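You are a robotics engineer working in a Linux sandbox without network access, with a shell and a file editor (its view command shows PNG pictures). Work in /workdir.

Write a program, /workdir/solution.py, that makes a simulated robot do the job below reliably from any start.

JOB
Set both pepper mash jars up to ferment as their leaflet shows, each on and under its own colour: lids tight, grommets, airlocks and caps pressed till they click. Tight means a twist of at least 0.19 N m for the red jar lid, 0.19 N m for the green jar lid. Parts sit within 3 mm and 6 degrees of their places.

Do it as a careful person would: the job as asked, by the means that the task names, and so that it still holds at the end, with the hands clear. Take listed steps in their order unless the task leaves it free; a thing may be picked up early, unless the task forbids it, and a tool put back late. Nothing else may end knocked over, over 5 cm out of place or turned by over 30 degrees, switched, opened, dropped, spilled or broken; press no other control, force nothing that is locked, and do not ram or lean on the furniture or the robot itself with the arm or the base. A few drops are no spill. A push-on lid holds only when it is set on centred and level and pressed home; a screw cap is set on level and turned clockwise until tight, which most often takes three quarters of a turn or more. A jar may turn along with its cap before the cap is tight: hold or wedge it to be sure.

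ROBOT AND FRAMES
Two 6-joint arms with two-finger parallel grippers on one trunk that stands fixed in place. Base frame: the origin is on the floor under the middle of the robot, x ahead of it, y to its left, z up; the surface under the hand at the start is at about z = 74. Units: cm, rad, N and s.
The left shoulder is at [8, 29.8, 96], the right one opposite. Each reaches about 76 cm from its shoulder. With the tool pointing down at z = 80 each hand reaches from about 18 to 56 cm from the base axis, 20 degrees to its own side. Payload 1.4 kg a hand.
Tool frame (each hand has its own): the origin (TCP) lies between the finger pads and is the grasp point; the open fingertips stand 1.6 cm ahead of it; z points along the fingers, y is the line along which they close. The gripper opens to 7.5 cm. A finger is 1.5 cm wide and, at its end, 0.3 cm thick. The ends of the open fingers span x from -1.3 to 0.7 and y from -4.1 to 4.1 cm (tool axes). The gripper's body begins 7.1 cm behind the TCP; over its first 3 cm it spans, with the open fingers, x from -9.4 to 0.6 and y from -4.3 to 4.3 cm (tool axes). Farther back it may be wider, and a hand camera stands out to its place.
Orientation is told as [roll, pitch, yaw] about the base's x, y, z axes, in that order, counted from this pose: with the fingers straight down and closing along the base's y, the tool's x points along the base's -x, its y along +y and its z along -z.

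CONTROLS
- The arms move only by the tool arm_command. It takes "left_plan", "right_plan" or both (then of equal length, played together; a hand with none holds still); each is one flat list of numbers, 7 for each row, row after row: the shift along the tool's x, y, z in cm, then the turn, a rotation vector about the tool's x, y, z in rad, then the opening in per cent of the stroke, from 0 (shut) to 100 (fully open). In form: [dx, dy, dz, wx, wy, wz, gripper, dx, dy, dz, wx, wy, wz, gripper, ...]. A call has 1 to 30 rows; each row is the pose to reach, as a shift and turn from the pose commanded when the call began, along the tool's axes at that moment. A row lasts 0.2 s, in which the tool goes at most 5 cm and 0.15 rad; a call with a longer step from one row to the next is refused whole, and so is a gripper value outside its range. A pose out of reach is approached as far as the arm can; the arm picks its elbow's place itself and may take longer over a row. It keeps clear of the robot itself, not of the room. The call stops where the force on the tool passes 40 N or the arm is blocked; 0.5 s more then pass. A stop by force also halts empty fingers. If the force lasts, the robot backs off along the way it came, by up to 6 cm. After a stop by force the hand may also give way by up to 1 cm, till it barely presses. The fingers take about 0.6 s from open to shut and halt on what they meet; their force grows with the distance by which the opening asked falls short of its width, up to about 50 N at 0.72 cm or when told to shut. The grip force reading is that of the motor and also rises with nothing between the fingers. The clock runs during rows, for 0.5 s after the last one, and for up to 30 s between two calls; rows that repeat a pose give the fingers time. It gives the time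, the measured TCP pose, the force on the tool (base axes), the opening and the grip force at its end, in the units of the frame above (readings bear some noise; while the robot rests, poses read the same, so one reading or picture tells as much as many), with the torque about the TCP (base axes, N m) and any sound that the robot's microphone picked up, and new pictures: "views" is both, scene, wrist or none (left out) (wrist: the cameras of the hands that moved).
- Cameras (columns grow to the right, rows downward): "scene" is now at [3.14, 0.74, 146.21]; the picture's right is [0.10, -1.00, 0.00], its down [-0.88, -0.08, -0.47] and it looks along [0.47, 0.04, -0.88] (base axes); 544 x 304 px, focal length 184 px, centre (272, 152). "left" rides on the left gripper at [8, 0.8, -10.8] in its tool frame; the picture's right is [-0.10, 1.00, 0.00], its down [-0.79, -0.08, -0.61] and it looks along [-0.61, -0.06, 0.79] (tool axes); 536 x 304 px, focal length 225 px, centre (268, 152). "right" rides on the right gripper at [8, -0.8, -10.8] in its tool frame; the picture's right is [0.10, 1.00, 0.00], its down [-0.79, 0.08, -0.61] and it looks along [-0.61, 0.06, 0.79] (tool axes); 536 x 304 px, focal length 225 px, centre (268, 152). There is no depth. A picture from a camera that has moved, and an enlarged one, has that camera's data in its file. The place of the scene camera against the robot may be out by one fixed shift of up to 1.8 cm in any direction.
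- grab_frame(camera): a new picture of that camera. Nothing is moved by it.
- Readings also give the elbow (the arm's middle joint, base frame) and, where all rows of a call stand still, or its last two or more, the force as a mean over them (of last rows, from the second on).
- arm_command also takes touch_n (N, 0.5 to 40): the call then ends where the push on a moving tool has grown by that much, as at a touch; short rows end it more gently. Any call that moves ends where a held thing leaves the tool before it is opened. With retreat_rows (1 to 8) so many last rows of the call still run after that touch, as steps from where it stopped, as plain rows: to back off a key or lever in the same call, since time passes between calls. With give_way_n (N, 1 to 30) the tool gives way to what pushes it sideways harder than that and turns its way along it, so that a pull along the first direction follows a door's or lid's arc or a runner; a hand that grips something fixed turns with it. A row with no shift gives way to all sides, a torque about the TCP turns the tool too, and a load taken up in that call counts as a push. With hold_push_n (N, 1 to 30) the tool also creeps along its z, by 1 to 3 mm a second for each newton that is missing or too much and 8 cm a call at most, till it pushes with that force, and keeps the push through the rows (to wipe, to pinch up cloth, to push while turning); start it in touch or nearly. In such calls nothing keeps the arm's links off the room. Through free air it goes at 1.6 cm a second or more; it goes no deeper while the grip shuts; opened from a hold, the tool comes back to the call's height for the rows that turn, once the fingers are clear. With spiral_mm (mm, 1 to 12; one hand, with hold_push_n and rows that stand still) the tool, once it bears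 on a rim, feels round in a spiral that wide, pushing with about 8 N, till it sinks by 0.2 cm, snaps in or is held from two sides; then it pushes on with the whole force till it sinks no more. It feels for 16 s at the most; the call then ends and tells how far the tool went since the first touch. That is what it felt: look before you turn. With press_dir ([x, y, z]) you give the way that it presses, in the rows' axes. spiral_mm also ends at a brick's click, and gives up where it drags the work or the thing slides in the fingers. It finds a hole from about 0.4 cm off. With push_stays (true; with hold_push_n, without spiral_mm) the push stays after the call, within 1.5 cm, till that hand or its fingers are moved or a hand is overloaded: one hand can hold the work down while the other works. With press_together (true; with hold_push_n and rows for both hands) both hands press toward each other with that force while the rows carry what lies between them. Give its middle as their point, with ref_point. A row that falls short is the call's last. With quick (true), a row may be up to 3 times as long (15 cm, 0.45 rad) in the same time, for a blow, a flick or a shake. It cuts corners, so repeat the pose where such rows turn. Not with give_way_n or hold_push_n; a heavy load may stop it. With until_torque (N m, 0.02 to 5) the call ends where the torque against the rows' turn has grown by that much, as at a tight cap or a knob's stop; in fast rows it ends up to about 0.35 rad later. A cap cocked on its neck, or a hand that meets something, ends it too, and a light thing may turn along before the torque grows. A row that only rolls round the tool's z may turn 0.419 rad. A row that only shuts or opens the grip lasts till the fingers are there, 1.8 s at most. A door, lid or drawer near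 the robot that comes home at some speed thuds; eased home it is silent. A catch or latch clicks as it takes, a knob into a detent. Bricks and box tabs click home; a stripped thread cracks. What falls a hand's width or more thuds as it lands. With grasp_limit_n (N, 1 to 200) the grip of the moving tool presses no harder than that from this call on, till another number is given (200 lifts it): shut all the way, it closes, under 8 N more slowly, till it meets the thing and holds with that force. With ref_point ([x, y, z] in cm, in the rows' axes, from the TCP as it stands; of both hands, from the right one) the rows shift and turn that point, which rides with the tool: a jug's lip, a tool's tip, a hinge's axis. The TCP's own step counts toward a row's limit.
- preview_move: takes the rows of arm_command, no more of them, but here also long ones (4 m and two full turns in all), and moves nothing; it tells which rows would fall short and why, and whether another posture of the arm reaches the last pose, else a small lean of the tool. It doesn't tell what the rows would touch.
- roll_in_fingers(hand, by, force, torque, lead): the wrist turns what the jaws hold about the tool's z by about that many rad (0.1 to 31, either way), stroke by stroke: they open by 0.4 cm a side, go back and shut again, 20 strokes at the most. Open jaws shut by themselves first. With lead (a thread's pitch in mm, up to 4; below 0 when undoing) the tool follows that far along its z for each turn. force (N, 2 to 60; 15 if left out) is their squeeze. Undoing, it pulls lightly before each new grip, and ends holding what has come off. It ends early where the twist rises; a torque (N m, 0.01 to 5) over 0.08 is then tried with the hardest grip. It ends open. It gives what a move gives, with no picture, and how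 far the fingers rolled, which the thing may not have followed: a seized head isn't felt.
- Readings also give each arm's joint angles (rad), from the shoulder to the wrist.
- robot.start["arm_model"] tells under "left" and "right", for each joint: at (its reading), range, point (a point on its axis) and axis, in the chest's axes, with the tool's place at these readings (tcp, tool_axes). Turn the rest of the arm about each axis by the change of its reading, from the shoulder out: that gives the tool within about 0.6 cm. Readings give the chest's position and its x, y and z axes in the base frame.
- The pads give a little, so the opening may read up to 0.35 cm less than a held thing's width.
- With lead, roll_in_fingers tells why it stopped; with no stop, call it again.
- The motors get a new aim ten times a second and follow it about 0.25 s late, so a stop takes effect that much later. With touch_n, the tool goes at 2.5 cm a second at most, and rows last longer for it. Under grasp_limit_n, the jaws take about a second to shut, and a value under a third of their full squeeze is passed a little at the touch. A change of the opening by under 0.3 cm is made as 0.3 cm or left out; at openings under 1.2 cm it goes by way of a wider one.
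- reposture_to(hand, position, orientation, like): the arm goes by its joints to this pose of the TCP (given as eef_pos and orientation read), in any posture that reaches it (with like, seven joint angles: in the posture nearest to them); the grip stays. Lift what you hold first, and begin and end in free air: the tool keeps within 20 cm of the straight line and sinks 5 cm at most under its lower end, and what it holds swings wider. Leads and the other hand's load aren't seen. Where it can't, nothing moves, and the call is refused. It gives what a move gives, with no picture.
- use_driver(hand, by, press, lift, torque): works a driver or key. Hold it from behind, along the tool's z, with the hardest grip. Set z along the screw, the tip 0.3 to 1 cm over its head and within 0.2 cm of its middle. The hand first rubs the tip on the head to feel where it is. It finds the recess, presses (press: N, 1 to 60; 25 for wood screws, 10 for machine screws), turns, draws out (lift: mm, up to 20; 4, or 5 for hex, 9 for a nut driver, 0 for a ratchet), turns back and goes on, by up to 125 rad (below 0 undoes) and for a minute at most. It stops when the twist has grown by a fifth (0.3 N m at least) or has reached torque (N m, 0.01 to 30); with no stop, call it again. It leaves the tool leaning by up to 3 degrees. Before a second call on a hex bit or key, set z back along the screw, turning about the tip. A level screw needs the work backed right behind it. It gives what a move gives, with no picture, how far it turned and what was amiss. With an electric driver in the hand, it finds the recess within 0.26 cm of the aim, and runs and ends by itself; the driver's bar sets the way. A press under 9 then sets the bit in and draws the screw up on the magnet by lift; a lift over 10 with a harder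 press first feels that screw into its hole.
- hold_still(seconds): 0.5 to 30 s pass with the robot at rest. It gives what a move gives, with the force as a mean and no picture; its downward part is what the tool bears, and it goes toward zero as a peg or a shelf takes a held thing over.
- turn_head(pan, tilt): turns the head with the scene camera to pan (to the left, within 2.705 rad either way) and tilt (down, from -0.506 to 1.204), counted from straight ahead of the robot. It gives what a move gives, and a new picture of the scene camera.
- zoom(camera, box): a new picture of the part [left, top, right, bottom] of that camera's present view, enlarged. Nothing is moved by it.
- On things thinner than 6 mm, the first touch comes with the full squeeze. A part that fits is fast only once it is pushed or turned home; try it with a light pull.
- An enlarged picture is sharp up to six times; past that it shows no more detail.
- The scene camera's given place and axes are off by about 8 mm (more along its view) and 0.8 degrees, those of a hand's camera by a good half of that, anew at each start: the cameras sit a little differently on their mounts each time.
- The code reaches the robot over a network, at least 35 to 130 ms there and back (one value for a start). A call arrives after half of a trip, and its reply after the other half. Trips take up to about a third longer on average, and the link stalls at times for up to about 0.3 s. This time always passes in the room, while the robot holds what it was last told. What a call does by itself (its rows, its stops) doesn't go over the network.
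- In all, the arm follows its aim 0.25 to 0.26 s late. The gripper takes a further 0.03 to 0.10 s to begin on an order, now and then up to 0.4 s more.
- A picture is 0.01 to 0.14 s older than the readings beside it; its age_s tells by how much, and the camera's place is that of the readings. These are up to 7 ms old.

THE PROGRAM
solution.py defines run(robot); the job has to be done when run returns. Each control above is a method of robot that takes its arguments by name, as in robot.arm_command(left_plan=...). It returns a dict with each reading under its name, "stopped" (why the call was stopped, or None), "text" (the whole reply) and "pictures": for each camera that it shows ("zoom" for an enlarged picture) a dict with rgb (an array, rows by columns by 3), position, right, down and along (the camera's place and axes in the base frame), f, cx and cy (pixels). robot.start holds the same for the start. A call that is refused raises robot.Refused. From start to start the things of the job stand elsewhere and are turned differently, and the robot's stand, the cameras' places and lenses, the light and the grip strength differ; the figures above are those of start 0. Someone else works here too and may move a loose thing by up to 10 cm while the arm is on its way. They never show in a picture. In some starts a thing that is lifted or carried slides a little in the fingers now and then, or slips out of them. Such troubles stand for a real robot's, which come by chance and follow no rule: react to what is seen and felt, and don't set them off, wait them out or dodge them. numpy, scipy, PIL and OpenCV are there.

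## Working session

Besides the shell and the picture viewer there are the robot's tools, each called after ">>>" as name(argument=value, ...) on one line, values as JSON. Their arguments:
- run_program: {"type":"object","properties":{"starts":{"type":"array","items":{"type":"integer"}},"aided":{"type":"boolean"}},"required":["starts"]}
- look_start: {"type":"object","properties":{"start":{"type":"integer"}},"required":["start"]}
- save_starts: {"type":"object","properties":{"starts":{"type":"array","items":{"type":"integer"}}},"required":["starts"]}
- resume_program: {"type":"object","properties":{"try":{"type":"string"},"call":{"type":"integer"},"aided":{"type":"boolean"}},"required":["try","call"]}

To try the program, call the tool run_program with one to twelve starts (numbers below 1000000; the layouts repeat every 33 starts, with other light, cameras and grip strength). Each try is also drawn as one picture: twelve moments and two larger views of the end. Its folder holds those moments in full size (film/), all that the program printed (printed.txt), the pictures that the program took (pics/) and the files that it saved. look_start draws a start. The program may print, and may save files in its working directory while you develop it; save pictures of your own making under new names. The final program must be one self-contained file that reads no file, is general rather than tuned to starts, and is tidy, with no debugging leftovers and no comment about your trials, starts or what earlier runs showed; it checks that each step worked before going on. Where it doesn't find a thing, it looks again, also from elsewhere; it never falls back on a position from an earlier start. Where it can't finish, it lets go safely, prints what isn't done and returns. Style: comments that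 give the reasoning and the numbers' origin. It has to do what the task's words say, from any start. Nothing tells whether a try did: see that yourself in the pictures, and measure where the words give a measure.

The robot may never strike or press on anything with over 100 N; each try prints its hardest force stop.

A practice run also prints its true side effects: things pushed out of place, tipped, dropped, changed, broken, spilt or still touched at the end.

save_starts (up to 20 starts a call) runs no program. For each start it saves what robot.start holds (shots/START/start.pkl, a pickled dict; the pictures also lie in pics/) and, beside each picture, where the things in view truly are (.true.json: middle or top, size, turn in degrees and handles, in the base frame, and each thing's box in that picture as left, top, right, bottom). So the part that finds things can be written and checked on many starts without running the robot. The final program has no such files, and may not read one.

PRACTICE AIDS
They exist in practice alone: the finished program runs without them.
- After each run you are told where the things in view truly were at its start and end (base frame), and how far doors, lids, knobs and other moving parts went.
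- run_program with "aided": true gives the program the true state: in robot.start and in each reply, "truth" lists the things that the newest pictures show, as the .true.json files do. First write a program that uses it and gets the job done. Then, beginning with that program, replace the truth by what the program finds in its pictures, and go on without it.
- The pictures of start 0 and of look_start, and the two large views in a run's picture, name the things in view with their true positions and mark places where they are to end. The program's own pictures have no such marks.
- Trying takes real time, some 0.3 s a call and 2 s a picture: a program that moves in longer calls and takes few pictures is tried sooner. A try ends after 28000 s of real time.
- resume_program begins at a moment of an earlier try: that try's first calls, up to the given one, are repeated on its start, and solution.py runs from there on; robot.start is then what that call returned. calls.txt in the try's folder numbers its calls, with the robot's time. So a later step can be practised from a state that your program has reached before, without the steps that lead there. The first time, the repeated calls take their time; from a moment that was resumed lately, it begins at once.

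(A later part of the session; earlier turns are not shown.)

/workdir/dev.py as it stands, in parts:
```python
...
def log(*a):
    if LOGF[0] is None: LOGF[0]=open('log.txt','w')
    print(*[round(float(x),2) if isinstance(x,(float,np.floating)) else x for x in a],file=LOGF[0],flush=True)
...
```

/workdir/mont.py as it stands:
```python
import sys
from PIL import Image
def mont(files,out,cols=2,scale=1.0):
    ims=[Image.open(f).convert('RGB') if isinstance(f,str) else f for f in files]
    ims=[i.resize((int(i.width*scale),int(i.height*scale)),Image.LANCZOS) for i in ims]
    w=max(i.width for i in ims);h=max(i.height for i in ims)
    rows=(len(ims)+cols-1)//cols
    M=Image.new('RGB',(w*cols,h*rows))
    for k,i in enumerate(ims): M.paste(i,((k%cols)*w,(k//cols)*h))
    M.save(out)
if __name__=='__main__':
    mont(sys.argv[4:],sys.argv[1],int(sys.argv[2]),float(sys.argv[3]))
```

View /workdir/tmp/a.png

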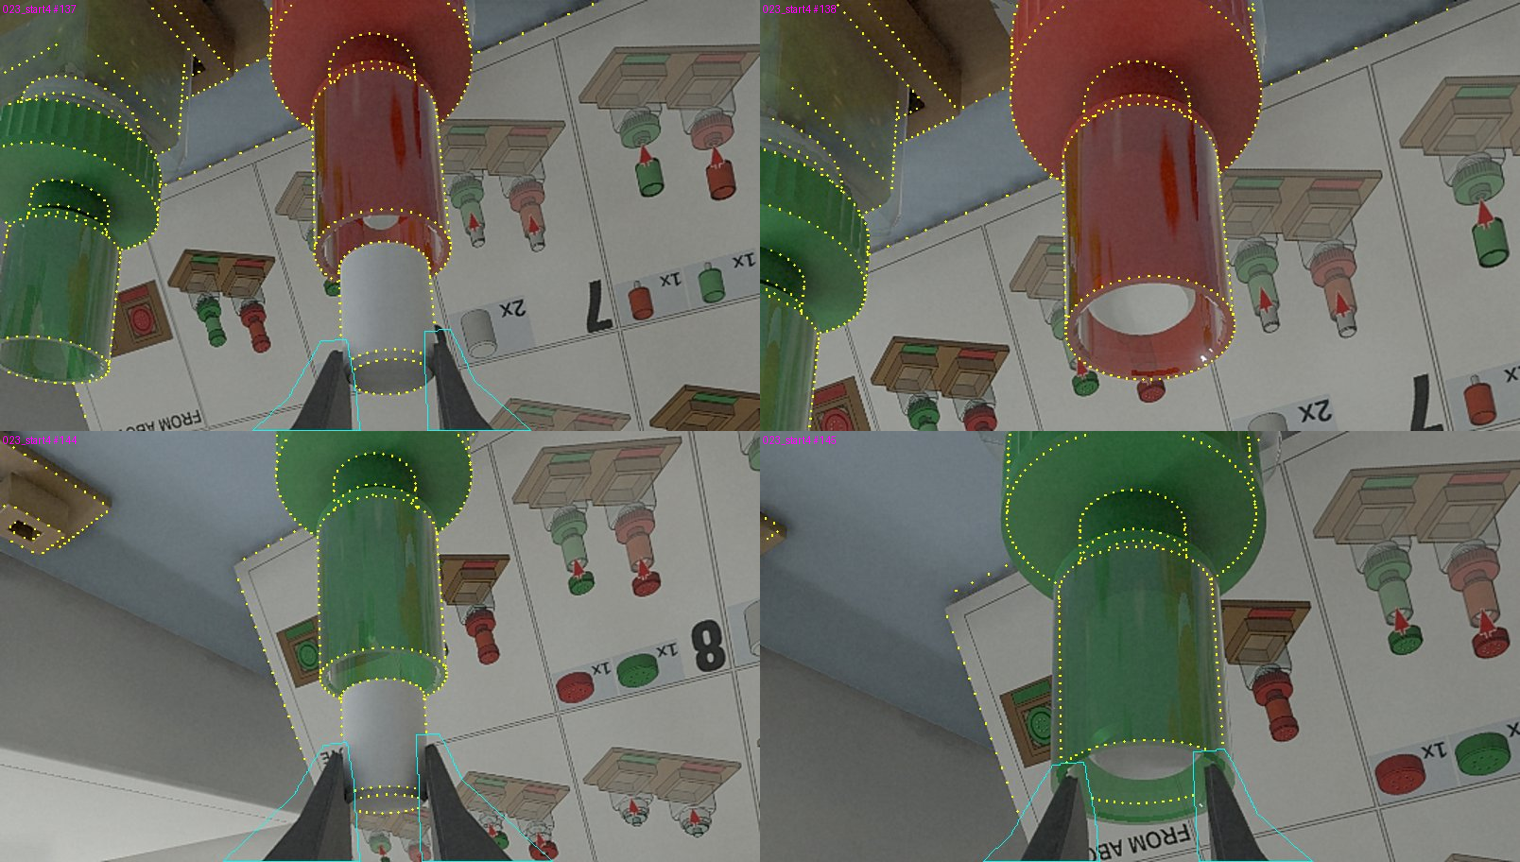

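```bash
cd /workdir && cat > tmp/tr.py <<'E'
"""tr.py RUN_startS [n]: the n lines before each trouble"""
import sys
L=[l.rstrip()[:140] for l in open(f'runs/{sys.argv[1]}/log.txt') if 'picked' not in l]
n=int(sys.argv[2]) if len(sys.argv)>2 else 6
last=-1
for i,l in enumerate(L):
    if l.startswith(('TROUBLE','CRASH')) or 'STOP' in l:
        a=max(j for j in range(i+1) if L[j].startswith('==') or j==0)
        if a>last: print(L[a])
        for j in range(max(a+1,i-n,last+1),i+1): print(L[j])
        last=i
E
python3 tmp/tr.py 023_start8 9 | head -32; echo; python3 tmp/tr.py 023_start13 9; echo; python3 tmp/tr.py 023_start1;
```

```text
== green jar t53 call 42
  pick green jar [ 53.15 -15.28  78.57] left [ 0.92 50.    1.    1.  ] w 4.84 #12
    second look #16 [0.63]
  at seat left lean 50 gap 4.76 stroke 0 r 55
TROUBLE the stand is not where it should be #18 call 63 ['bring', 'look', 'see', 'see']
== red lid t208 call 196
  look t246 est [-0.03 -0.03] z 9.23 tilt 0.1 | true [-0.1  0.2] z 9.20 tilt 0/0 yaw 64 131 #60 met 0.96 0.63
  look t248 est [0.16 0.01] z 9.47 tilt 0.8 | true [0.1 0.3] z 9.40 tilt 1/0 yaw 64 131 #61 met 0.96 0.50
  sunk(aim 0, 2) False t250 est [-0.01 -0.08] z 9.10 tilt 0.1
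  look t251 est [ 0.1  -0.05] z 9.87 tilt 0.1 | true [0.1 0.2] z 9.80 tilt 0/0 yaw 64 131 #62 met 0.97 0.61
  look t254 est [0.1  0.06] z 9.40 tilt 0.5 | true [0.1 0.3] z 9.30 tilt 0/0 yaw 63 131 #63 met 0.94 0.46
  look t259 est [-0.04  0.05] z 9.24 tilt 0.7 | true [-0.1  0.3] z 9.20 tilt 0/0 yaw 64 131 #64 met 0.94 0.60
  sunk(aim 0, 1) False t260 est [-0.05  0.07] z 9.24 tilt 0.7
  look t261 est [-0.05 -0.07] z 9.38 tilt 0.7 | true [-0.2  0.2] z 9.30 tilt 1/0 yaw 63 131 #65 met 0.95 0.48
  sunk(aim 0, 2) False t264 est [0.11 0.03] z 9.37 tilt 0.9
TROUBLE the red lid doesn't go in #65 call 254 ['bring']
== green airlock t775 call 698
TROUBLE the green airlock is out of reach #136 call 698 ['bring', 'fetch', 'plan_move']
== green airlock t783 call 706
TROUBLE the green airlock is out of reach #138 call 706 ['bring', 'fetch', 'plan_move']
== green airlock t783 call 712
TROUBLE the green airlock is out of reach #140 call 712 ['bring', 'fetch', 'plan_move']
== green airlock t783 call 718
TROUBLE the green airlock is out of reach #142 call 718 ['bring', 'fetch', 'plan_move']
== green airlock t783 call 724
TROUBLE the green airlock is out of reach #144 call 724 ['bring', 'fetch', 'plan_move']

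== green lid t314 call 276
  look t357 est [ 0.17 -0.04] z 9.39 tilt 0.8 | true [0.3 0.2] z 9.30 tilt 1/0 yaw 72 -98 #67 met 0.96 0.30
  sunk(aim 0, 2) False t359 est [ 0.17 -0.03] z 9.15 tilt 0.8
  look t360 est [-0.03 -0.03] z 9.42 tilt 1.4 | true [0.2 0.1] z 9.30 tilt 1/0 yaw 73 -98 #68 met 0.96 0.26
  look t363 est [-0.11  0.11] z 9.21 tilt 0.7 | true [0.1 0.3] z 9.20 tilt 0/0 yaw 73 -98 #69 met 0.98 0.27
  look t364 est [0.08 0.03] z 9.68 tilt 0.8 | true [0.3 0.2] z 9.60 tilt 1/0 yaw 73 -98 #70 met 0.96 0.32
  sunk(aim 0, 2) False t366 est [0.06 0.06] z 9.22 tilt 0.6
  look t367 est [-0.17  0.17] z 9.30 tilt 1.3 | true [0.  0.3] z 9.20 tilt 1/0 yaw 73 -98 #71 met 0.98 0.30
  look t370 est [ 0.07 -0.2 ] z 9.77 tilt 1.2 | true [ 0.3 -0.1] z 9.70 tilt 1/0 yaw 73 -98 #72 met 0.98 0.29
  sunk(aim 0, 2) False t372 est [ 0.04 -0.12] z 9.17 tilt 0.9
TROUBLE the green lid doesn't go in #72 call 339 ['bring']
== green lid t387 call 352
  sunk(aim 1, 2) False t430 est [0.04 0.09] z 9.12 tilt 0.6
  look t431 est [-0.28  0.02] z 9.33 tilt 1.5 | true [-0.2  0.3] z 9.20 tilt 2/0 yaw 56 -98 #89 met 0.93 0.44
  look t432 est [0.07 0.14] z 10.13 tilt 1.0 | true [0.2 0.4] z 10.10 tilt 1/0 yaw 56 -98 #90 met 0.97 0.42
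  look t435 est [0.08 0.14] z 9.83 tilt 0.8 | true [0.2 0.4] z 9.80 tilt 1/0 yaw 56 -98 #91 met 0.94 0.41
  sunk(aim 0, 2) False t438 est [-0.07  0.13] z 9.24 tilt 0.5
  look t439 est [-0.22 -0.01] z 9.42 tilt 1.5 | true [-0.1  0.2] z 9.30 tilt 2/0 yaw 56 -98 #92 met 0.93 0.48
  look t440 est [ 0.1  -0.16] z 9.72 tilt 1.4 | true [0.2 0.1] z 9.60 tilt 1/0 yaw 56 -98 #93 met 0.95 0.40
  look t442 est [ 0.09 -0.04] z 9.74 tilt 1.2 | true [0.2 0.2] z 9.60 tilt 1/0 yaw 56 -98 #94 met 0.95 0.45
  sunk(aim 0, 2) False t444 est [-0.05 -0.09] z 9.07 tilt 1.0
TROUBLE the green lid doesn't go in #94 call 414 ['bring']
== green bell t862 call 774
  pick bell [ 59.95 -11.82  75.46] right [ 0.92 45.    0.94  0.95] w 2.22 #163
TROUBLE the bell is not where it should be #166 call 782 ['bring', 'fetch', 'pick_up', 'pick_up', 'see', 'see']

== red weight t96 call 79
  pick weight [50.41 29.89 75.08] left [ 1. 25.  1.  1.] w 1.44 #23
TROUBLE the weight is not where it should be #26 call 86 ['bring', 'fetch', 'pick_up', 'pick_up', 'see', 'see']
```

```bash
cd /workdir && python3 tmp/tr.py 023_start3 9
```

```text
== red jar t7 call 9
TROUBLE the red jar is out of reach #4 call 9 ['bring', 'fetch', 'plan_move']
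== red jar t7 call 15
TROUBLE the red jar is out of reach #6 call 15 ['bring', 'fetch', 'plan_move']
== red jar t7 call 21
TROUBLE the red jar is out of reach #8 call 21 ['bring', 'fetch', 'plan_move']
== red jar t7 call 27
  pick red jar [80.14 43.01 78.57] left [ 0.17 75.    0.01  0.99] w 4.84 #10
TROUBLE the red jar is not where it should be #13 call 34 ['bring', 'fetch', 'pick_up', 'pick_up', 'see', 'see']
== red jar t33 call 41
  pick red jar [80.13 41.34 78.57] left [ 0.5  75.    0.08  0.97] w 4.84 #15
TROUBLE the red jar is not where it should be #17 call 46 ['bring', 'fetch', 'pick_up', 'pick_up', 'see', 'see']
== green jar t43 call 53
  pick green jar [41.65 19.23 78.57] left [ 0.96 45.    1.    0.95] w 4.84 #19
TROUBLE the green jar is not where it should be #21 call 58 ['bring', 'fetch', 'pick_up', 'pick_up', 'see', 'see']
== green cap t486 call 443
  sunk(aim 0, 2) False t522 est [0.33 0.21] z 6.90 tilt 0.7
  look t523 est [-0.01  0.03] z 6.99 tilt 0.6 | true [ 0.3 -0.1] z 6.60 tilt 7/0 #109 met 0.87 0.41
  look t525 est [-0.09  0.12] z 7.49 tilt 0.9 | true [0.2 0. ] z 7.10 tilt 6/0 #110 met 0.84 0.57
  look t527 est [0.01 0.07] z 7.56 tilt 1.0 | true [0.3 0. ] z 7.20 tilt 6/0 #111 met 0.89 0.58
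  sunk(aim 0, 2) False t529 est [0.03 0.13] z 6.91 tilt 0.6
  look t530 est [-0.15  0.03] z 6.91 tilt 0.8 | true [ 0.2 -0.1] z 6.60 tilt 5/0 #112 met 0.93 0.45
  look t532 est [0.01 0.04] z 7.57 tilt 1.3 | true [ 0.3 -0.1] z 7.30 tilt 4/0 #113 met 0.85 0.57
  look t533 est [-0.   -0.06] z 7.48 tilt 1.3 | true [ 0.3 -0.2] z 7.20 tilt 4/0 #114 met 0.90 0.58
  sunk(aim 0, 2) False t535 est [0.03 0.02] z 6.90 tilt 1.1
TROUBLE the green cap doesn't go in #114 call 501 ['bring']
== green cap t550 call 516
  look t589 est [ 0.17 -0.03] z 7.26 tilt 0.8 | true [-0.3  0.1] z 7.20 tilt 6/0 #129 met 0.89 0.66
  sunk(aim 0, 2) False t592 est [ 0.15 -0.05] z 6.39 tilt 0.1
  look t593 est [-0.09  0.02] z 6.97 tilt 0.5 | true [-0.5  0.2] z 6.90 tilt 4/0 #130 met 0.81 0.65
  look t594 est [0.03 0.02] z 7.38 tilt 0.8 | true [-0.4  0.2] z 7.30 tilt 6/0 #131 met 0.89 0.68
  look t595 est [-0.05  0.05] z 7.30 tilt 0.6 | true [-0.5  0.2] z 7.20 tilt 5/0 #132 met 0.92 0.71
  sunk(aim 0, 2) False t598 est [-0.06  0.11] z 6.44 tilt 0.2
  look t599 est [-0.21  0.09] z 6.81 tilt 0.8 | true [-0.6  0.3] z 6.80 tilt 4/0 #133 met 0.84 0.66
  look t601 est [-0.05 -0.14] z 7.02 tilt 0.3 | true [-0.5  0.1] z 7.00 tilt 5/0 #134 met 0.81 0.63
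  sunk(aim 0, 2) False t603 est [ 0.02 -0.13] z 6.52 tilt 0.5
TROUBLE the green cap doesn't go in #134 call 572 ['bring']
```

```bash
cd /workdir && cat src/d_belief.py src/e_vision.py
```

```text
# ---------------------------------------------------------------------------
# What is known of the poses, and how well
# ---------------------------------------------------------------------------

def spread(across_cm, up_cm, tilt_deg, yaw_deg):
    """How far a pose may be off: one standard deviation for each part of a nudge."""
    return np.r_[across_cm, across_cm, up_cm, np.radians([tilt_deg, tilt_deg, yaw_deg])]


def nudged(pose, step, pivot):
    """The pose shifted by step[:3] and turned by step[3:] about the pivot."""
    R = rotmat(step[3:])
    return frame(R, pivot + step[:3] - R @ pivot) @ pose


def offset_from(pose, prior, pivot):
    """The step of nudged() that leads from the prior to the pose; pivot is in their own frame."""
    return np.r_[carry(pose, pivot) - carry(prior, pivot), rotvec(pose[:3, :3] @ prior[:3, :3].T)]


def about(point):
    """Turns a nudge about the base's origin into the same nudge about the point."""
    matrix = np.eye(6)
    matrix[:3, 3:] = np.cross(point, np.eye(3))
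    return matrix


class Belief:
    """An iterated Kalman filter. Its members hold their own values; it holds their covariance."""

    def __init__(self):
        self.covariance = np.zeros((0, 0))
        self.members = []

    def enrol(self, member, sigma):
        size = len(self.covariance)
        member.block = slice(size, size + len(sigma))
        self.covariance = np.pad(self.covariance, (0, len(sigma)))
        self.members.append(member)
        self.loosen(member, sigma)

    def loosen(self, member, sigma, keep=1.0):
        """Adds doubt; keep is the share of the old error that lasts."""
        keep = np.broadcast_to(keep, len(sigma))
        self.covariance[member.block] *= keep[:, None]
        self.covariance[:, member.block] *= keep
        self.covariance[member.block, member.block] += np.diag(np.square(sigma))

    def absorb(self, rounds):
        """Takes in one measurement, which a generator makes anew after each step.

        A round gives the slopes of its residuals by the state, the residuals, their weights,
        and the size from which a residual is taken for a mistake.
        """
        size = len(self.covariance)
        moved, gain = np.zeros(size), np.eye(size)
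        for slopes, found, weight, tolerance in rounds:
            step = np.zeros(size)
            for ease in (3.0, 1.5, 1.0, 1.0):
                miss = (found - slopes @ step) / (ease * tolerance)
                weighted = slopes * (weight / (1 + miss ** 2) ** 2)[:, None]
                gain = np.eye(size) + self.covariance @ (weighted.T @ slopes)
                step = np.linalg.solve(gain, self.covariance @ (weighted.T @ found) - moved)
            moved += step
            for member in self.members:
                member.nudge(step[member.block])
        narrowed = np.linalg.solve(gain, self.covariance)
        self.covariance = (narrowed + narrowed.T) / 2


class Node:
    """A pose that rides on a parent: the table, another thing or a hand."""

    def __init__(self, belief, parent, pose, sigma, pivot=(0.0, 0.0, 0.0)):
        self.belief, self.parent, self.pivot = belief, parent, np.asarray(pivot, float)
        self.pose = pose
        belief.enrol(self, sigma)

    @property
    def pose(self):
        return self.parent.pose @ self.local if self.parent else self.local

    @pose.setter
    def pose(self, pose):
        self.local = inverse(self.parent.pose) @ pose if self.parent else pose

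    def put(self, parent, pose, sigma):
        """Starts afresh on another parent; sigma is along the parent's axes."""
        self.parent = parent
        self.pose = pose
        self.belief.loosen(self, sigma, keep=0.0)

    def nudge(self, step):
        if step.any():
            self.local = nudged(self.local, step, carry(self.local, self.pivot))

    def slopes(self):
        """The nudge about the base's origin that a step of the filter's state gives it."""
        slopes = self.parent.slopes() if self.parent else np.zeros((6, len(self.belief.covariance)))
        axes = self.parent.pose[:3, :3] if self.parent else np.eye(3)
        slopes[:, self.block] = about(-carry(self.pose, self.pivot)) @ np.kron(np.eye(2), axes)
        return slopes

    def doubt(self, other):
        """The standard deviation of its place against the other's, at its worst, in cm."""
        slopes = (about(carry(self.pose, self.pivot)) @ (self.slopes() - other.slopes()))[:3]
        return np.sqrt(max(np.linalg.eigvalsh(slopes @ self.belief.covariance @ slopes.T)[-1], 0.0))


class Thing(Node):
    def __init__(self, parent, kind, colour, pose, sigma):
        self.kind, self.colour, self.shape = kind, colour, SHAPES[kind]
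        super().__init__(parent.belief, parent, pose, sigma, self.shape.middle)

    @property
    def name(self):
        return f"{self.colour} {self.kind}" if self.colour else self.kind

    @property
    def middle(self):
        return carry(self.pose, self.pivot)


# ---------------------------------------------------------------------------
# Fitting known shapes to pictures by their edges
# ---------------------------------------------------------------------------

def camera_pose(picture):
    axes = np.c_[picture["right"], picture["down"], picture["along"]]
    return frame(Rotation.from_matrix(axes).as_matrix(), picture["position"])


class View:
    """A picture and its camera, whose pose is the filter's and not the one that is told."""

    def __init__(self, picture, camera, covers=()):
        self.rgb, self.camera, self.f = picture["rgb"], camera, float(picture["f"])
        self.centre = np.array([picture["cx"], picture["cy"]]) - 0.5  # of pixel middles
        self.height, self.width = self.rgb.shape[:2]
        self.smooth = cv2.GaussianBlur(self.rgb.astype(np.float32), (0, 0), 0.8)
        self.covered = np.zeros((self.height, self.width), np.uint8)  # by the robot itself
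        for corners in covers:
            pixels = np.clip(self.project(corners), -20000, 20000).astype(np.int32)
            cv2.fillConvexPoly(self.covered, cv2.convexHull(pixels), 1)

    @property
    def eye(self):
        return self.camera.pose[:3, 3]

    def project(self, points):
        local = carry(inverse(self.camera.pose), points)
        return self.centre + self.f * local[..., :2] / np.maximum(local[..., 2:], 0.5)

    def depth(self, points):
        pose = self.camera.pose
        return (np.asarray(points) - pose[:3, 3]) @ pose[:3, 2]

    def scale(self, thing):
        """Pixels to a cm at the thing."""
        return self.f / max(self.depth(thing.middle), 3.0)

    def inside(self, pixels, border=2):
        return ((pixels > border) & (pixels < (self.width - 1 - border, self.height - 1 - border))).all(-1)

    def sample(self, pixels, image=None):
        pixels = np.asarray(pixels, np.float32)
        return cv2.remap(self.smooth if image is None else image, pixels[..., 0], pixels[..., 1],
                         cv2.INTER_LINEAR, borderMode=cv2.BORDER_REPLICATE)

    def on_plane(self, pixels, height):
        """Where the rays of the pixels meet a level plane."""
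        pixels = np.asarray(pixels, float)
        rays = np.concatenate([(pixels - self.centre) / self.f, np.ones(pixels.shape[:-1] + (1,))], -1)
        rays = rays @ self.camera.pose[:3, :3].T
        return self.eye + rays * (height - self.eye[2]) / np.minimum(rays[..., 2:], -1e-3)


def outline(shape, eye, step):
    """Points on the shape's edges about step apart, and their tangents; all in its own frame."""
    points, tangents = [], []
    lines = list(shape.lines)
    for radius, z in shape.rings:
        count = int(np.clip(2 * np.pi * radius / step, 10, 90))
        a = np.arange(count) * 2 * np.pi / count
        points.append(np.c_[radius * np.cos(a), radius * np.sin(a), np.full(count, z)])
        tangents.append(np.c_[-np.sin(a), np.cos(a), np.zeros(count)])
    for radius, z0, z1, *centre in shape.barrels:
        x, y = centre or (0, 0)
        away = np.hypot(eye[0] - x, eye[1] - y)
        if away > 1.2 * radius:
            for a in np.arctan2(eye[1] - y, eye[0] - x) + np.array([-1, 1]) * np.arccos(radius / away):
                lines.append(np.array([(x + radius * np.cos(a), y + radius * np.sin(a), z) for z in (z0, z1)]))
    for a, b in lines:
        count = int(np.clip(np.linalg.norm(b - a) / step, 1, 40))
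        points.append(a + (b - a) * ((np.arange(count) + 0.5) / count)[:, None])
        tangents.append(np.tile(unit(b - a), (count, 1)))
    return np.concatenate(points), np.concatenate(tangents)


def hidden(points, eye, thing):
    """Which of the points the thing hides from the eye."""
    skin = 0.03  # solids are shrunk by this, so that they don't hide their own edges
    back = inverse(thing.pose)
    p = carry(back, points)
    d = carry(back, eye) - p
    d = np.where(np.abs(d) < 1e-9, 1e-9, d)
    result = np.zeros(len(p), bool)
    drums, boxes = thing.shape.opaque
    for low, high in boxes:
        a, b = (low + skin - p) / d, (high - skin - p) / d
        result |= np.maximum(np.minimum(a, b).max(1), 0) < np.minimum(np.maximum(a, b).min(1), 1)
    flat = d[:, 0] ** 2 + d[:, 1] ** 2
    nearest = -(p[:, 0] * d[:, 0] + p[:, 1] * d[:, 1]) / flat
    miss = p[:, 0] ** 2 + p[:, 1] ** 2 - nearest ** 2 * flat
    for radius, z0, z1 in drums:
        half = np.sqrt(np.maximum((radius - skin) ** 2 - miss, 0) / flat)
        a, b = (z0 + skin - p[:, 2]) / d[:, 2], (z1 - skin - p[:, 2]) / d[:, 2]
        result |= (np.maximum(np.maximum(np.minimum(a, b), nearest - half), 0)
                   < np.minimum(np.minimum(np.maximum(a, b), nearest + half), 1))
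    return result


def visible_edges(view, thing, others, step, border=2):
    """Points on the edges of the thing that the view shows (own frame), and their tangents."""
    eye, pose, middle = view.eye, thing.pose, thing.middle
    depth = view.depth(middle)
    reach = view.f * thing.shape.size / max(depth - thing.shape.size, 1.0)
    if depth < 3 or not view.inside(view.project(middle), border - reach):
        return np.zeros((0, 3)), np.zeros((0, 3))
    local, tangents = outline(thing.shape, carry(inverse(pose), eye), step)
    points = carry(pose, local)
    pixels = view.project(points)
    keep = view.inside(pixels, border) & (view.depth(points) > 2) & ~hidden(points, eye, thing)
    if "finger" not in thing.kind:
        keep &= view.sample(pixels[None], view.covered)[0] == 0
    sight = unit(middle - eye)
    for other in others:
        offset = other.middle - eye
        near = np.linalg.norm(offset - (offset @ sight) * sight) < other.shape.size + thing.shape.size
        if other is not thing and near:
            keep &= ~hidden(points, eye, other)
    return local[keep], tangents[keep]


def across(view, pose, local, tangents):
    """Edge points in the base frame, their pixels, and the edges' unit normals in the picture."""
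    points = carry(pose, local)
    pixels = view.project(points)
    along = unit(view.project(carry(pose, local + 0.01 * tangents)) - pixels)
    return points, pixels, np.c_[-along[:, 1], along[:, 0]]


def contrast(step, level):
    """Strength of a colour step. A change of hue counts more than one of brightness,
    which shadows make as well; dividing by the level evens out the light."""
    bright = (step * unit(level + 4.0)).sum(-1)
    hue = np.maximum((step ** 2).sum(-1) - bright ** 2, 0)
    return np.sqrt(bright ** 2 + 6.0 * hue) / (np.linalg.norm(level, axis=-1) + 25.0)


def find_edges(view, pixels, normals, window):
    """For each point the offset of the best edge within about window pixels, and a weight."""
    stride = max(0.5, window / 8)
    reach = int(np.ceil(1.5 * window / stride))
    offsets = np.arange(-reach - 1, reach + 2) * stride
    line = pixels[:, None] + offsets[:, None] * normals[:, None]
    sideways = 1.5 * max(stride, 1.0) * np.c_[normals[:, 1], -normals[:, 0]][:, None]
    colours = sum(view.sample(line + s * sideways) for s in (-1, 0, 1)) / 3
    strength = contrast((colours[:, 2:] - colours[:, :-2]) / min(stride, 1.0),
                        (colours[:, 2:] + colours[:, :-2]) / 2)
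    offsets, before, here, after = offsets[2:-2], strength[:, :-2], strength[:, 1:-1], strength[:, 2:]
    peaks = np.where((here >= before) & (here > after), here, 0)
    best = np.argmax(np.sqrt(peaks) * np.exp(-0.5 * (offsets / window) ** 2), 1)
    rows = np.arange(len(best))
    a, b, c, peak = before[rows, best], here[rows, best], after[rows, best], peaks[rows, best]
    found = offsets[best] + stride * np.clip(0.5 * (a - c) / np.minimum(a - 2 * b + c, -1e-9), -1, 1)
    return found, peak ** 2 / (peak ** 2 + 0.06 ** 2)  # grain alone gives about 0.02


def edge_field(view, grid, shrink):
    """For a grid of pixels, shrink apart: (cos 2a, sin 2a) of each edge normal a, 0 off edges."""
    taps = [(0, 0)] if shrink < 1.3 else 0.4 * shrink * np.array([(-1, -1), (-1, 1), (1, -1), (1, 1)])
    image = sum(view.sample(grid + tap) for tap in taps) / len(taps)
    dx, dy = (cv2.Sobel(image, cv2.CV_32F, *order, scale=0.25) for order in ((1, 0), (0, 1)))
    xx, yy, diagonal = (contrast(step, image) ** 2 for step in (dx, dy, dx + dy))
    field = np.dstack([xx - yy, diagonal - xx - yy]) / (xx + yy + 0.06 ** 2)[..., None]
    return cv2.GaussianBlur((field * view.inside(grid, 0)[..., None]).astype(np.float32), (0, 0), 0.8)


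def search(view, thing, others, reach, poses=None, patches=()):
    """Slides the thing's outline over the picture, by up to reach cm, for each of the poses.

    Gives the best share of matching edges, its pose and its shift in pixels. A patch is a map
    of how well the pixels suit one of the thing's colours, the points that have this colour,
    and the share of the score that is left if they don't show it.
    """
    start, per_cm = thing.local, view.scale(thing)
    best = (0.0, thing.pose, np.zeros(2))
    shrink = max(1.0, per_cm * thing.shape.size / 70, per_cm / 11)
    slide = int(np.ceil(reach * per_cm / shrink))
    templates = []
    for pose in [thing.pose] if poses is None else poses:
        thing.pose = pose
        local, tangents = visible_edges(view, thing, others, 2.5 * shrink / per_cm)
        if len(local) >= 10:
            templates.append((pose,) + across(view, pose, local, tangents)[1:])
    thing.local = start
    if not templates:
        return best
    everywhere = np.concatenate([pixels for _, pixels, _ in templates])
    middle = (everywhere.min(0) + everywhere.max(0)) / 2
    half = int(np.abs(everywhere - middle).max() / shrink) + 1
    grid = middle + shrink * np.stack(np.meshgrid(*[np.arange(-half - slide, half + slide + 1)] * 2), -1)
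    field = edge_field(view, grid, shrink)
    patches = [(view.sample(grid, likeness), points, rest) for likeness, points, rest in patches]
    far = np.hypot(*np.meshgrid(*[np.arange(-slide, slide + 1)] * 2)) / slide
    for pose, pixels, normals in templates:
        columns, rows = np.rint((pixels - middle) / shrink).astype(int).T + half
        stamp = np.zeros((2 * half + 1, 2 * half + 1, 2), np.float32)
        doubled = np.c_[normals[:, 0] ** 2 - normals[:, 1] ** 2, 2 * normals[:, 0] * normals[:, 1]]
        np.add.at(stamp, (rows, columns), doubled / len(pixels))
        score = cv2.matchTemplate(field, stamp, cv2.TM_CCORR) - 0.05 * far ** 2
        for likeness, points, rest in patches:
            spots = np.clip(np.rint((view.project(carry(pose, points)) - middle) / shrink).astype(int) + half, 0, 2 * half)
            fill = sum(likeness[y:y + len(score), x:x + len(score)] for x, y in spots) / len(spots)
            score *= np.minimum(rest + fill / 0.35, 1)
        row, column = np.unravel_index(np.argmax(score), score.shape)
        if score[row, column] > best[0]:
            best = (float(score[row, column]), pose, shrink * (np.array([column, row]) - slide))
    return best


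def edge_slopes(view, thing, points, normals):
    """How many pixels edge points move along their normals for a step of the filter's state."""
    pose = view.camera.pose
    local = carry(inverse(pose), points)
    depth = local[:, 2:]
    pull = view.f / depth * np.c_[normals, -(normals * local[:, :2]).sum(1, keepdims=True) / depth] @ pose[:3, :3].T
    return np.c_[pull, np.cross(points, pull)] @ (thing.slopes() - view.camera.slopes())


MATCH = 0.25  # share of matching edges from which a search counts as a find; bare table gives 0.1


def fit(views, things, scenery):
    """Corrects the belief by pictures that were taken from one place.

    Gives for each thing in view the share of its edges that were met, 0 if it isn't there.
    """
    met, sights = {}, {}
    for thing in things:
        counts = [len(visible_edges(view, thing, scenery, 0.3)[0]) for view in views]
        view = views[np.argmax([count * view.f ** 0.4 for count, view in zip(counts, views)])]
        local, tangents = visible_edges(view, thing, scenery, max(0.12, 4.0 / view.scale(thing)))
        if len(local) >= 10 and view.scale(thing) * thing.shape.size > 6:
            met[thing] = 0.0
            reach = np.clip(0.3 + 3.5 * thing.doubt(view.camera), 0.5, 4.0)
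            score, _, slide = search(view, thing, scenery, reach)
            if score > MATCH:
                sights[thing] = (view, local, tangents, across(view, thing.pose, local, tangents)[1] + slide, reach)

    def rounds():
        # First the finds of the search are brought to agree, then each edge is looked for,
        # ever more narrowly. Neighbouring points err alike, so a thing counts as 20 at most.
        for rough, width in [(True, 1.0), (True, 0.4), (True, 0.15)] + [(False, w) for w in (0.25, 0.15, 0.1, 0.06, 0.05)]:
            parts = []
            for thing, (view, local, tangents, searched, reach) in sights.items():
                per_cm = view.scale(thing)
                points, pixels, normals = across(view, thing.pose, local, tangents)
                if rough:
                    window = 2 * max(width * reach, 0.3) * per_cm
                    found, weight, noise = ((searched - pixels) * normals).sum(1), np.ones(len(local)), 0.3 * per_cm
                else:
                    window = max(width * per_cm, 1.2)
                    found, weight = find_edges(view, pixels, normals, window)
                    noise = np.hypot(max(0.45, 0.35 * window), thing.shape.blur * per_cm)
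                    met[thing] = float(np.mean(weight * (np.abs(found) < max(1.0, 0.05 * per_cm))))
                parts.append((edge_slopes(view, thing, points, normals), found,
                              weight / noise ** 2 / max(1.0, len(local) / 20), np.full(len(local), 0.6 * window)))
            yield [np.concatenate(column) for column in zip(*parts)]

    if sights:
        views[0].camera.belief.absorb(rounds())
    return met
```

```bash
cd /workdir && cat ov.py; ./py ov.py 023_start13 67 71 91 94
```

```text
import sys
from PIL import Image,ImageDraw
from mont import mont
ims=[];run=None
for a in sys.argv[1:]:
    if 'start' in a: run=a;continue
    im=Image.open(f'runs/{run}/ov/{int(a):03d}.jpg');im=im.resize((760,int(760*im.height/im.width)));ImageDraw.Draw(im).text((3,3),run+' #'+a,fill='magenta');ims.append(im)
mont(ims,'tmp/a.png',2)
```

View /workdir/tmp/a.png

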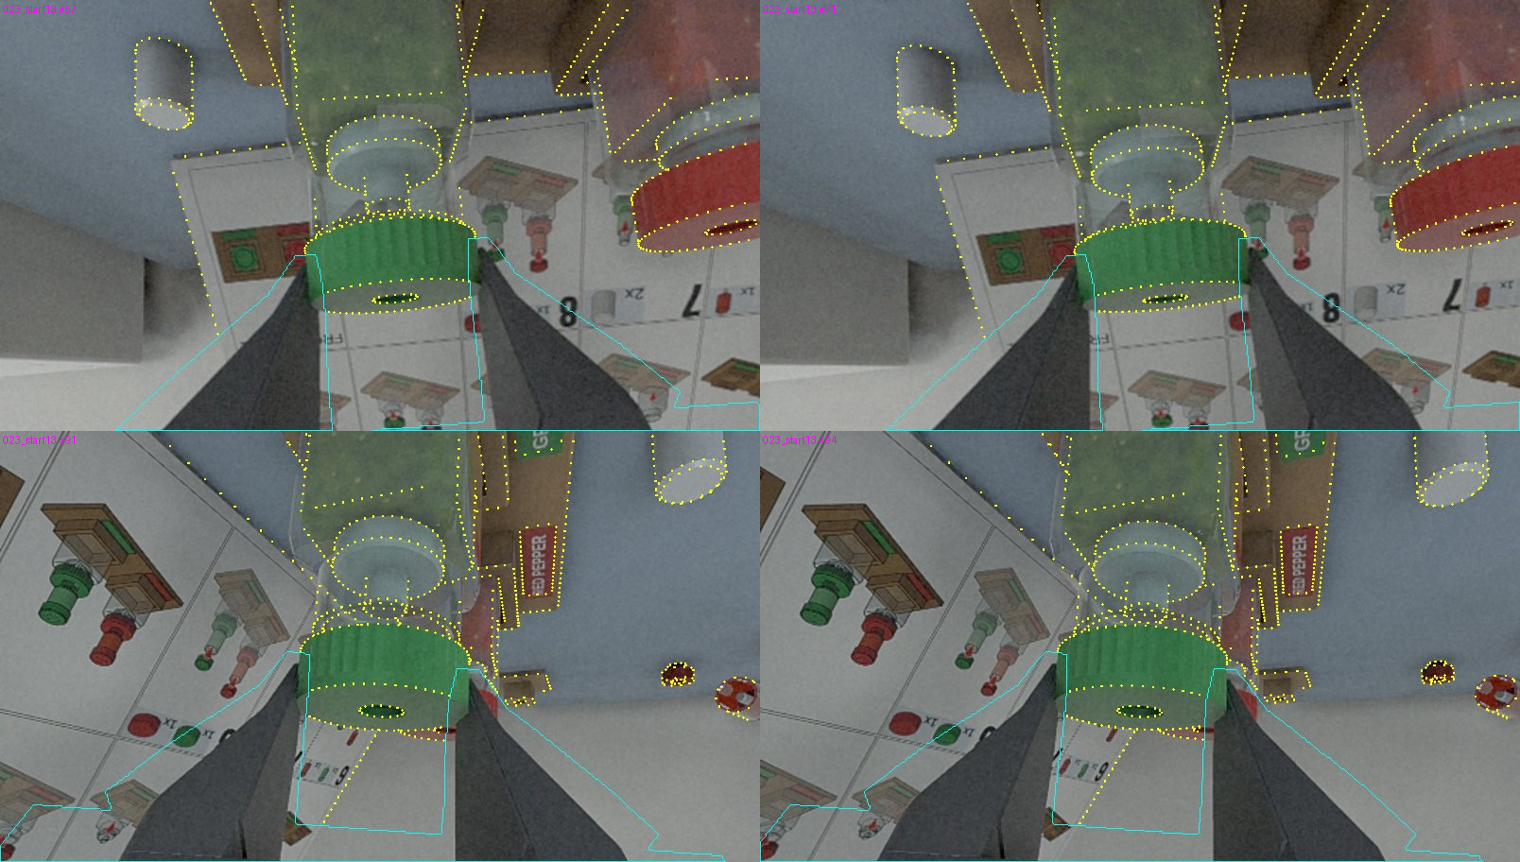

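```bash
cd /workdir && awk '/== green cap t486/{p=1} p' runs/023_start3/log.txt | cut -c1-130 | head -14; awk '/== green cap t550/{p=1} p' runs/023_start3/log.txt | cut -c1-130 | head -10; ./py ov.py 023_start3 104 109 124 131 12 20
```

```text
== green cap t486 call 443
  pick green cap [ 44.25 -10.2   74.77] right [ 0.89 60.    1.    0.87] w 3.94 #95
    picked gap 3.88 hold err [0.05 0.01 0.14 0.23 0.08 0.22] t496
  at seat right lean 60 gap 3.88 stroke 0 r 67
  look t500 est [-0.31  0.21] z 7.71 tilt 0.9 | true [-0.1  0.3] z 7.60 tilt 2/0 #99 met 0.98 0.61
  look t502 est [0.02 0.04] z 6.96 tilt 0.4 | true [0.2 0.1] z 6.90 tilt 2/0 #100 met 0.97 0.58
  sunk(aim 0, 2) False t504 est [0.22 0.1 ] z 6.72 tilt 0.3  
  look t505 est [-0.03  0.07] z 6.96 tilt 1.7 | true [0.1 0.1] z 6.80 tilt 3/0 #101 met 0.92 0.53
  look t507 est [0.   0.01] z 7.13 tilt 0.2 | true [0.1 0.1] z 7.10 tilt 1/0 #102 met 0.86 0.61
  sunk(aim 0, 2) False t509 est [ 0.06 -0.01] z 6.57 tilt 0.2  
  look t510 est [-0.09 -0.02] z 6.76 tilt 0.3 | true [0.1 0. ] z 6.50 tilt 5/0 #103 met 0.68 0.43
    second look #105 [0.83, 0.51]
  look t512 est [-0.03  0.16] z 7.61 tilt 2.3 | true [0.2 0.2] z 7.30 tilt 4/0 #105 met 0.83 0.51
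  look t515 est [-0.08  0.1 ] z 7.05 tilt 0.3 | true [0.2 0. ] z 6.70 tilt 6/0 #106 met 0.94 0.52
== green cap t550 call 516
  pick green cap [42.58 -6.17 74.77] left [ 1.3  50.    1.    0.93] w 3.94 #117
    picked gap 3.9 hold err [ 0.03 -0.02  0.11 -1.65 -3.76  0.08] t565
  at seat left lean 54 gap 3.9 stroke 0 r 63
  look t569 est [-0.14 -0.34] z 8.00 tilt 0.8 | true [-0.5 -0.1] z 8.00 tilt 4/0 #121 met 0.91 0.50
  look t571 est [-0.13 -0.01] z 6.98 tilt 0.6 | true [-0.5  0.2] z 6.90 tilt 4/0 #122 met 0.82 0.61
  look t574 est [0.06 0.03] z 7.29 tilt 0.6 | true [-0.3  0.2] z 7.20 tilt 5/0 #123 met 0.93 0.70
  sunk(aim 0, 2) False t576 est [0.09 0.02] z 6.40 tilt 0.0  
  look t578 est [-0.08  0.06] z 6.81 tilt 0.7 | true [-0.4  0.2] z 6.90 tilt 4/0 #124 met 0.83 0.60
  look t579 est [ 0.11 -0.02] z 7.42 tilt 0.7 | true [-0.3  0.2] z 7.30 tilt 6/0 #125 met 0.92 0.58
```

View /workdir/tmp/a.png

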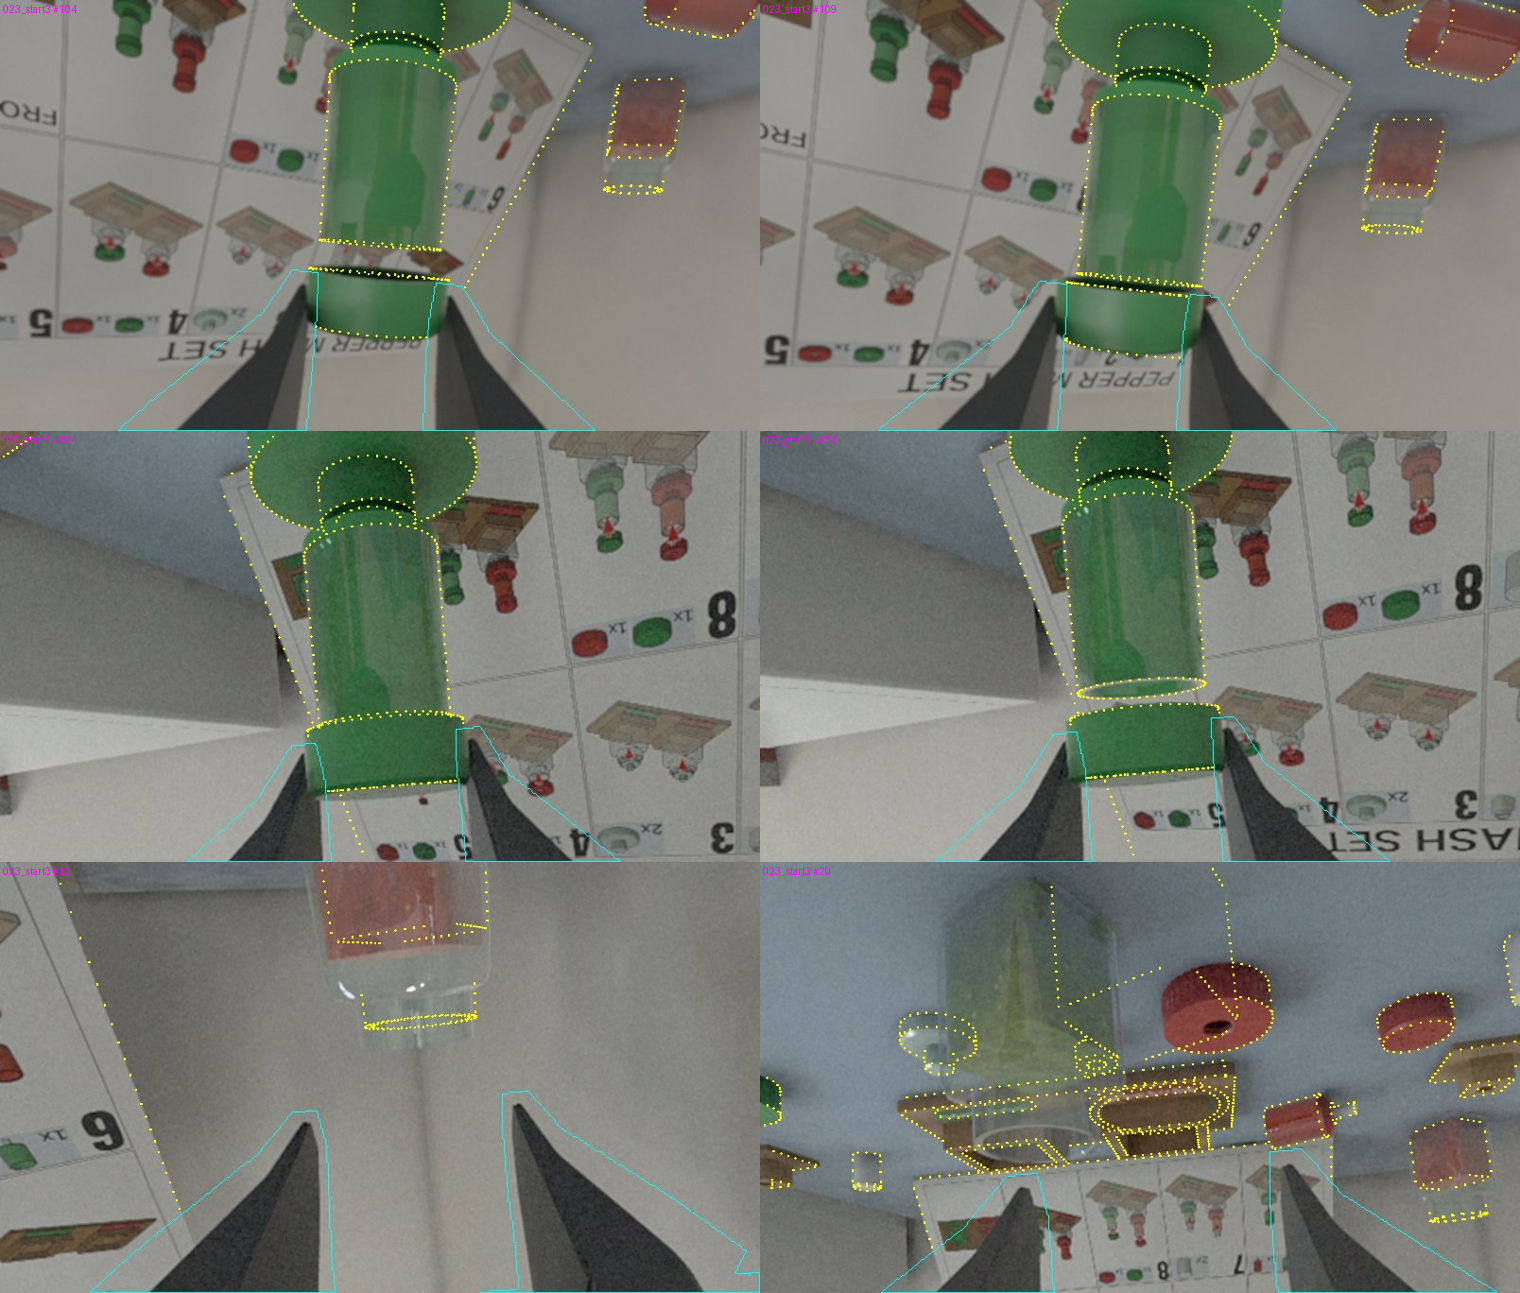

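```bash
cd /workdir && cat src/b_kin.py | sed -n 1,142p; sed -n 90,140p tmp/devtools.py
```

```text
# ---------------------------------------------------------------------------
# Rigid poses and the arm's kinematics (cm, rad; poses are 4 x 4 matrices)
# ---------------------------------------------------------------------------

SIDE = {"left": 1, "right": -1}
TOOL_DOWN = np.diag([-1.0, 1.0, -1.0])  # the tool's axes at orientation [0, 0, 0]
UP = np.array([0.0, 0.0, 1.0])

# Link lengths and joint ranges, from robot.start["arm_model"]. The third of the
# seven joints that are read is a dummy and is left out everywhere.
YAW_AXIS = np.array([6.0, 30.0, 96.0])
SHOULDER_OUT, UPPER_ARM, FOREARM, ELBOW_STRAIGHT = 2.0, 26.41, 25.22, 0.24
WRIST_LINK, HAND_LENGTH, HAND_CRANK = 7.40, 16.63, 4.40
JOINT_LOW = np.array([-2.58, -1.53, ELBOW_STRAIGHT, -1.536, 0.035, -2.06])
JOINT_HIGH = np.array([3.01, 2.05, 3.05, 1.536, 3.10, 2.06])


def turn(axis, angle):
    """Rotation matrices about x, y or z (axis 0, 1, 2); angle may be an array."""
    angle = np.asarray(angle, float)
    i, j = (axis + 1) % 3, (axis + 2) % 3
    R = np.zeros(angle.shape + (3, 3))
    R[..., axis, axis] = 1.0
    R[..., i, i] = R[..., j, j] = np.cos(angle)
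    R[..., j, i] = np.sin(angle)
    R[..., i, j] = -np.sin(angle)
    return R


def frame(R=np.eye(3), p=(0.0, 0.0, 0.0)):
    R, p = np.asarray(R, float), np.asarray(p, float)
    M = np.zeros(np.broadcast_shapes(R.shape[:-2], p.shape[:-1]) + (4, 4))
    M[..., :3, :3], M[..., :3, 3], M[..., 3, 3] = R, p, 1.0
    return M


def shift(x=0.0, y=0.0, z=0.0):
    return frame(p=(x, y, z))


def inverse(M):
    Rt = np.swapaxes(M[..., :3, :3], -1, -2)
    return frame(Rt, -(Rt @ M[..., :3, 3:])[..., 0])


def carry(M, points):
    """Points given in the frame M, in M's parent frame."""
    return np.asarray(points, float) @ np.swapaxes(M[..., :3, :3], -1, -2) + (
        M[..., None, :3, 3] if M.ndim > 2 else M[:3, 3])


def rotvec(R):
    return Rotation.from_matrix(R).as_rotvec()


def rotmat(vector):
    return Rotation.from_rotvec(vector).as_matrix()


def unit(v):
    return v / np.maximum(np.linalg.norm(v, axis=-1, keepdims=True), 1e-9)


def wrap(angle, period=2 * np.pi):
    return (angle + period / 2) % period - period / 2


def tool_pose(point, heading=0.0, lean=0.0):
    """The fingers point down and, by lean, towards the heading; they close level."""
    return frame(turn(2, heading) @ turn(1, -np.asarray(lean, float)) @ TOOL_DOWN, point)


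def between(A, B, share):
    """Poses on the straight way from A to B."""
    share = np.asarray(share, float)[:, None]
    return frame(A[:3, :3] @ rotmat(share * rotvec(A[:3, :3].T @ B[:3, :3])),
                 A[:3, 3] + share * (B[:3, 3] - A[:3, 3]))


def links(q, side):
    """Frames of upper arm, forearm, wrist link, roll motor and tool at joint angles q."""
    q = np.asarray(q, float)
    yaw = turn(2, -side * q[..., 0])
    upper = yaw @ turn(1, q[..., 1])
    fore = yaw @ turn(1, q[..., 1] + q[..., 2] - ELBOW_STRAIGHT)
    wrist = yaw @ turn(1, q[..., 1] + q[..., 2] + q[..., 3])
    motor = wrist @ turn(0, -side * (q[..., 4] - np.pi / 2))
    tool = motor @ turn(2, -side * q[..., 5])
    p0 = YAW_AXIS * [1, side, 1] + SHOULDER_OUT * yaw[..., 0]
    p1 = p0 + UPPER_ARM * upper[..., 2]
    p2 = p1 + FOREARM * fore[..., 2]
    p3 = p2 + WRIST_LINK * wrist[..., 2]
    p4 = p3 + HAND_CRANK * tool[..., 0] + HAND_LENGTH * tool[..., 2]
    return [frame(*f) for f in ((upper, p0), (fore, p1), (wrist, p2), (motor, p3), (tool, p4))]


def forward(q, side):
    return links(q, side)[-1]


def solve(M, side):
    """Joint angles (elbow up) for tool poses M, and how far they keep from their limits.

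    The margin is in rad; below zero the pose is out of reach.
    """
    R = M[..., :3, :3]
    v = M[..., :3, 3] - HAND_CRANK * R[..., 0] - HAND_LENGTH * R[..., 2] - YAW_AXIS * [1, side, 1]
    azimuth = np.arctan2(v[..., 1], v[..., 0])
    R = turn(2, -azimuth) @ R
    pitch = np.arctan2(R[..., 0, 2], R[..., 2, 2])
    pitch = wrap(pitch - 2.4) + 2.4
    sideways = -np.arcsin(np.clip(R[..., 1, 2], -1, 1))
    roll = np.arctan2(R[..., 1, 0], R[..., 1, 1])
    out = np.hypot(v[..., 0], v[..., 1]) - SHOULDER_OUT - WRIST_LINK * np.sin(pitch)
    rise = v[..., 2] - WRIST_LINK * np.cos(pitch)
    cosine = (out ** 2 + rise ** 2 - UPPER_ARM ** 2 - FOREARM ** 2) / (2 * UPPER_ARM * FOREARM)
    bend = np.arccos(np.clip(cosine, -1, 1))
    shoulder = np.arctan2(out, rise) - np.arctan2(FOREARM * np.sin(bend), UPPER_ARM + FOREARM * np.cos(bend))
    elbow = bend + ELBOW_STRAIGHT
    q = np.stack([-side * azimuth, shoulder, elbow, pitch - shoulder - elbow,
                  np.pi / 2 - side * sideways, -side * roll], -1)
    margin = np.minimum(q - JOINT_LOW, JOINT_HIGH - q).min(-1)
    return q, np.where(cosine > 1, 1 - cosine, margin)


def jacobian(q, side):
    """Columns: the shift at the base's origin and the turn that each joint gives the tool."""
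    upper, fore, wrist, motor, _ = links(q, side)
    axes = np.stack([np.broadcast_to(-side * UP, upper[..., :3, 1].shape), upper[..., :3, 1], fore[..., :3, 1],
                     wrist[..., :3, 1], -side * wrist[..., :3, 0], -side * motor[..., :3, 2]], -2)
    points = np.stack([np.broadcast_to(YAW_AXIS * [1, side, 1], upper[..., :3, 3].shape)]
                      + [link[..., :3, 3] for link in (upper, fore, wrist, motor, motor)], -2)
    return np.swapaxes(np.concatenate([np.cross(points, axes), axes], -1), -1, -2)


def torques(q, side, point, force, moment=(0.0, 0.0, 0.0)):
    """Joint torques (N m) with which the tool exerts a force at one of its points, and a moment."""
    place = (forward(q, side) @ np.r_[point, 1.0])[..., :3]
    wrench = np.concatenate([np.broadcast_to(force, place.shape), np.cross(place, force) + 100 * np.asarray(moment)], -1)
    return (wrench[..., None, :] @ jacobian(q, side))[..., 0, :] / 100
Hand.send=send
def load_moves(run):
    f=open(f'runs/{run}/moves.pkl','rb');o=[]
    while f.peek(1): o.append(pickle.load(f))
    return o
def bench_from(run,n):
    views,things,scenery,now=load_fit(run,n);b=Bench.__new__(Bench);b.belief=views[0].camera.belief;M=b.belief.members;b.random=np.random.default_rng(0)
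    b.hands=[m for m in M if isinstance(m,Hand)];T=[m for m in M if isinstance(m,Thing)];b.parts=[t for t in T if (t.kind,t.colour) in PARTS];b.known=[t for t in scenery if t in b.parts]
    b.top,b.walls,b.plate=[[t for t in T if t.kind==k][-1] for k in ('top','walls','plate')];b.table=b.top.parent;b.extent=b.top.shape.boxes[0][:,:2];b.views=views;b.now=now
    return b
def part_of(b,name): return [p for p in b.parts if p.name==name]
```

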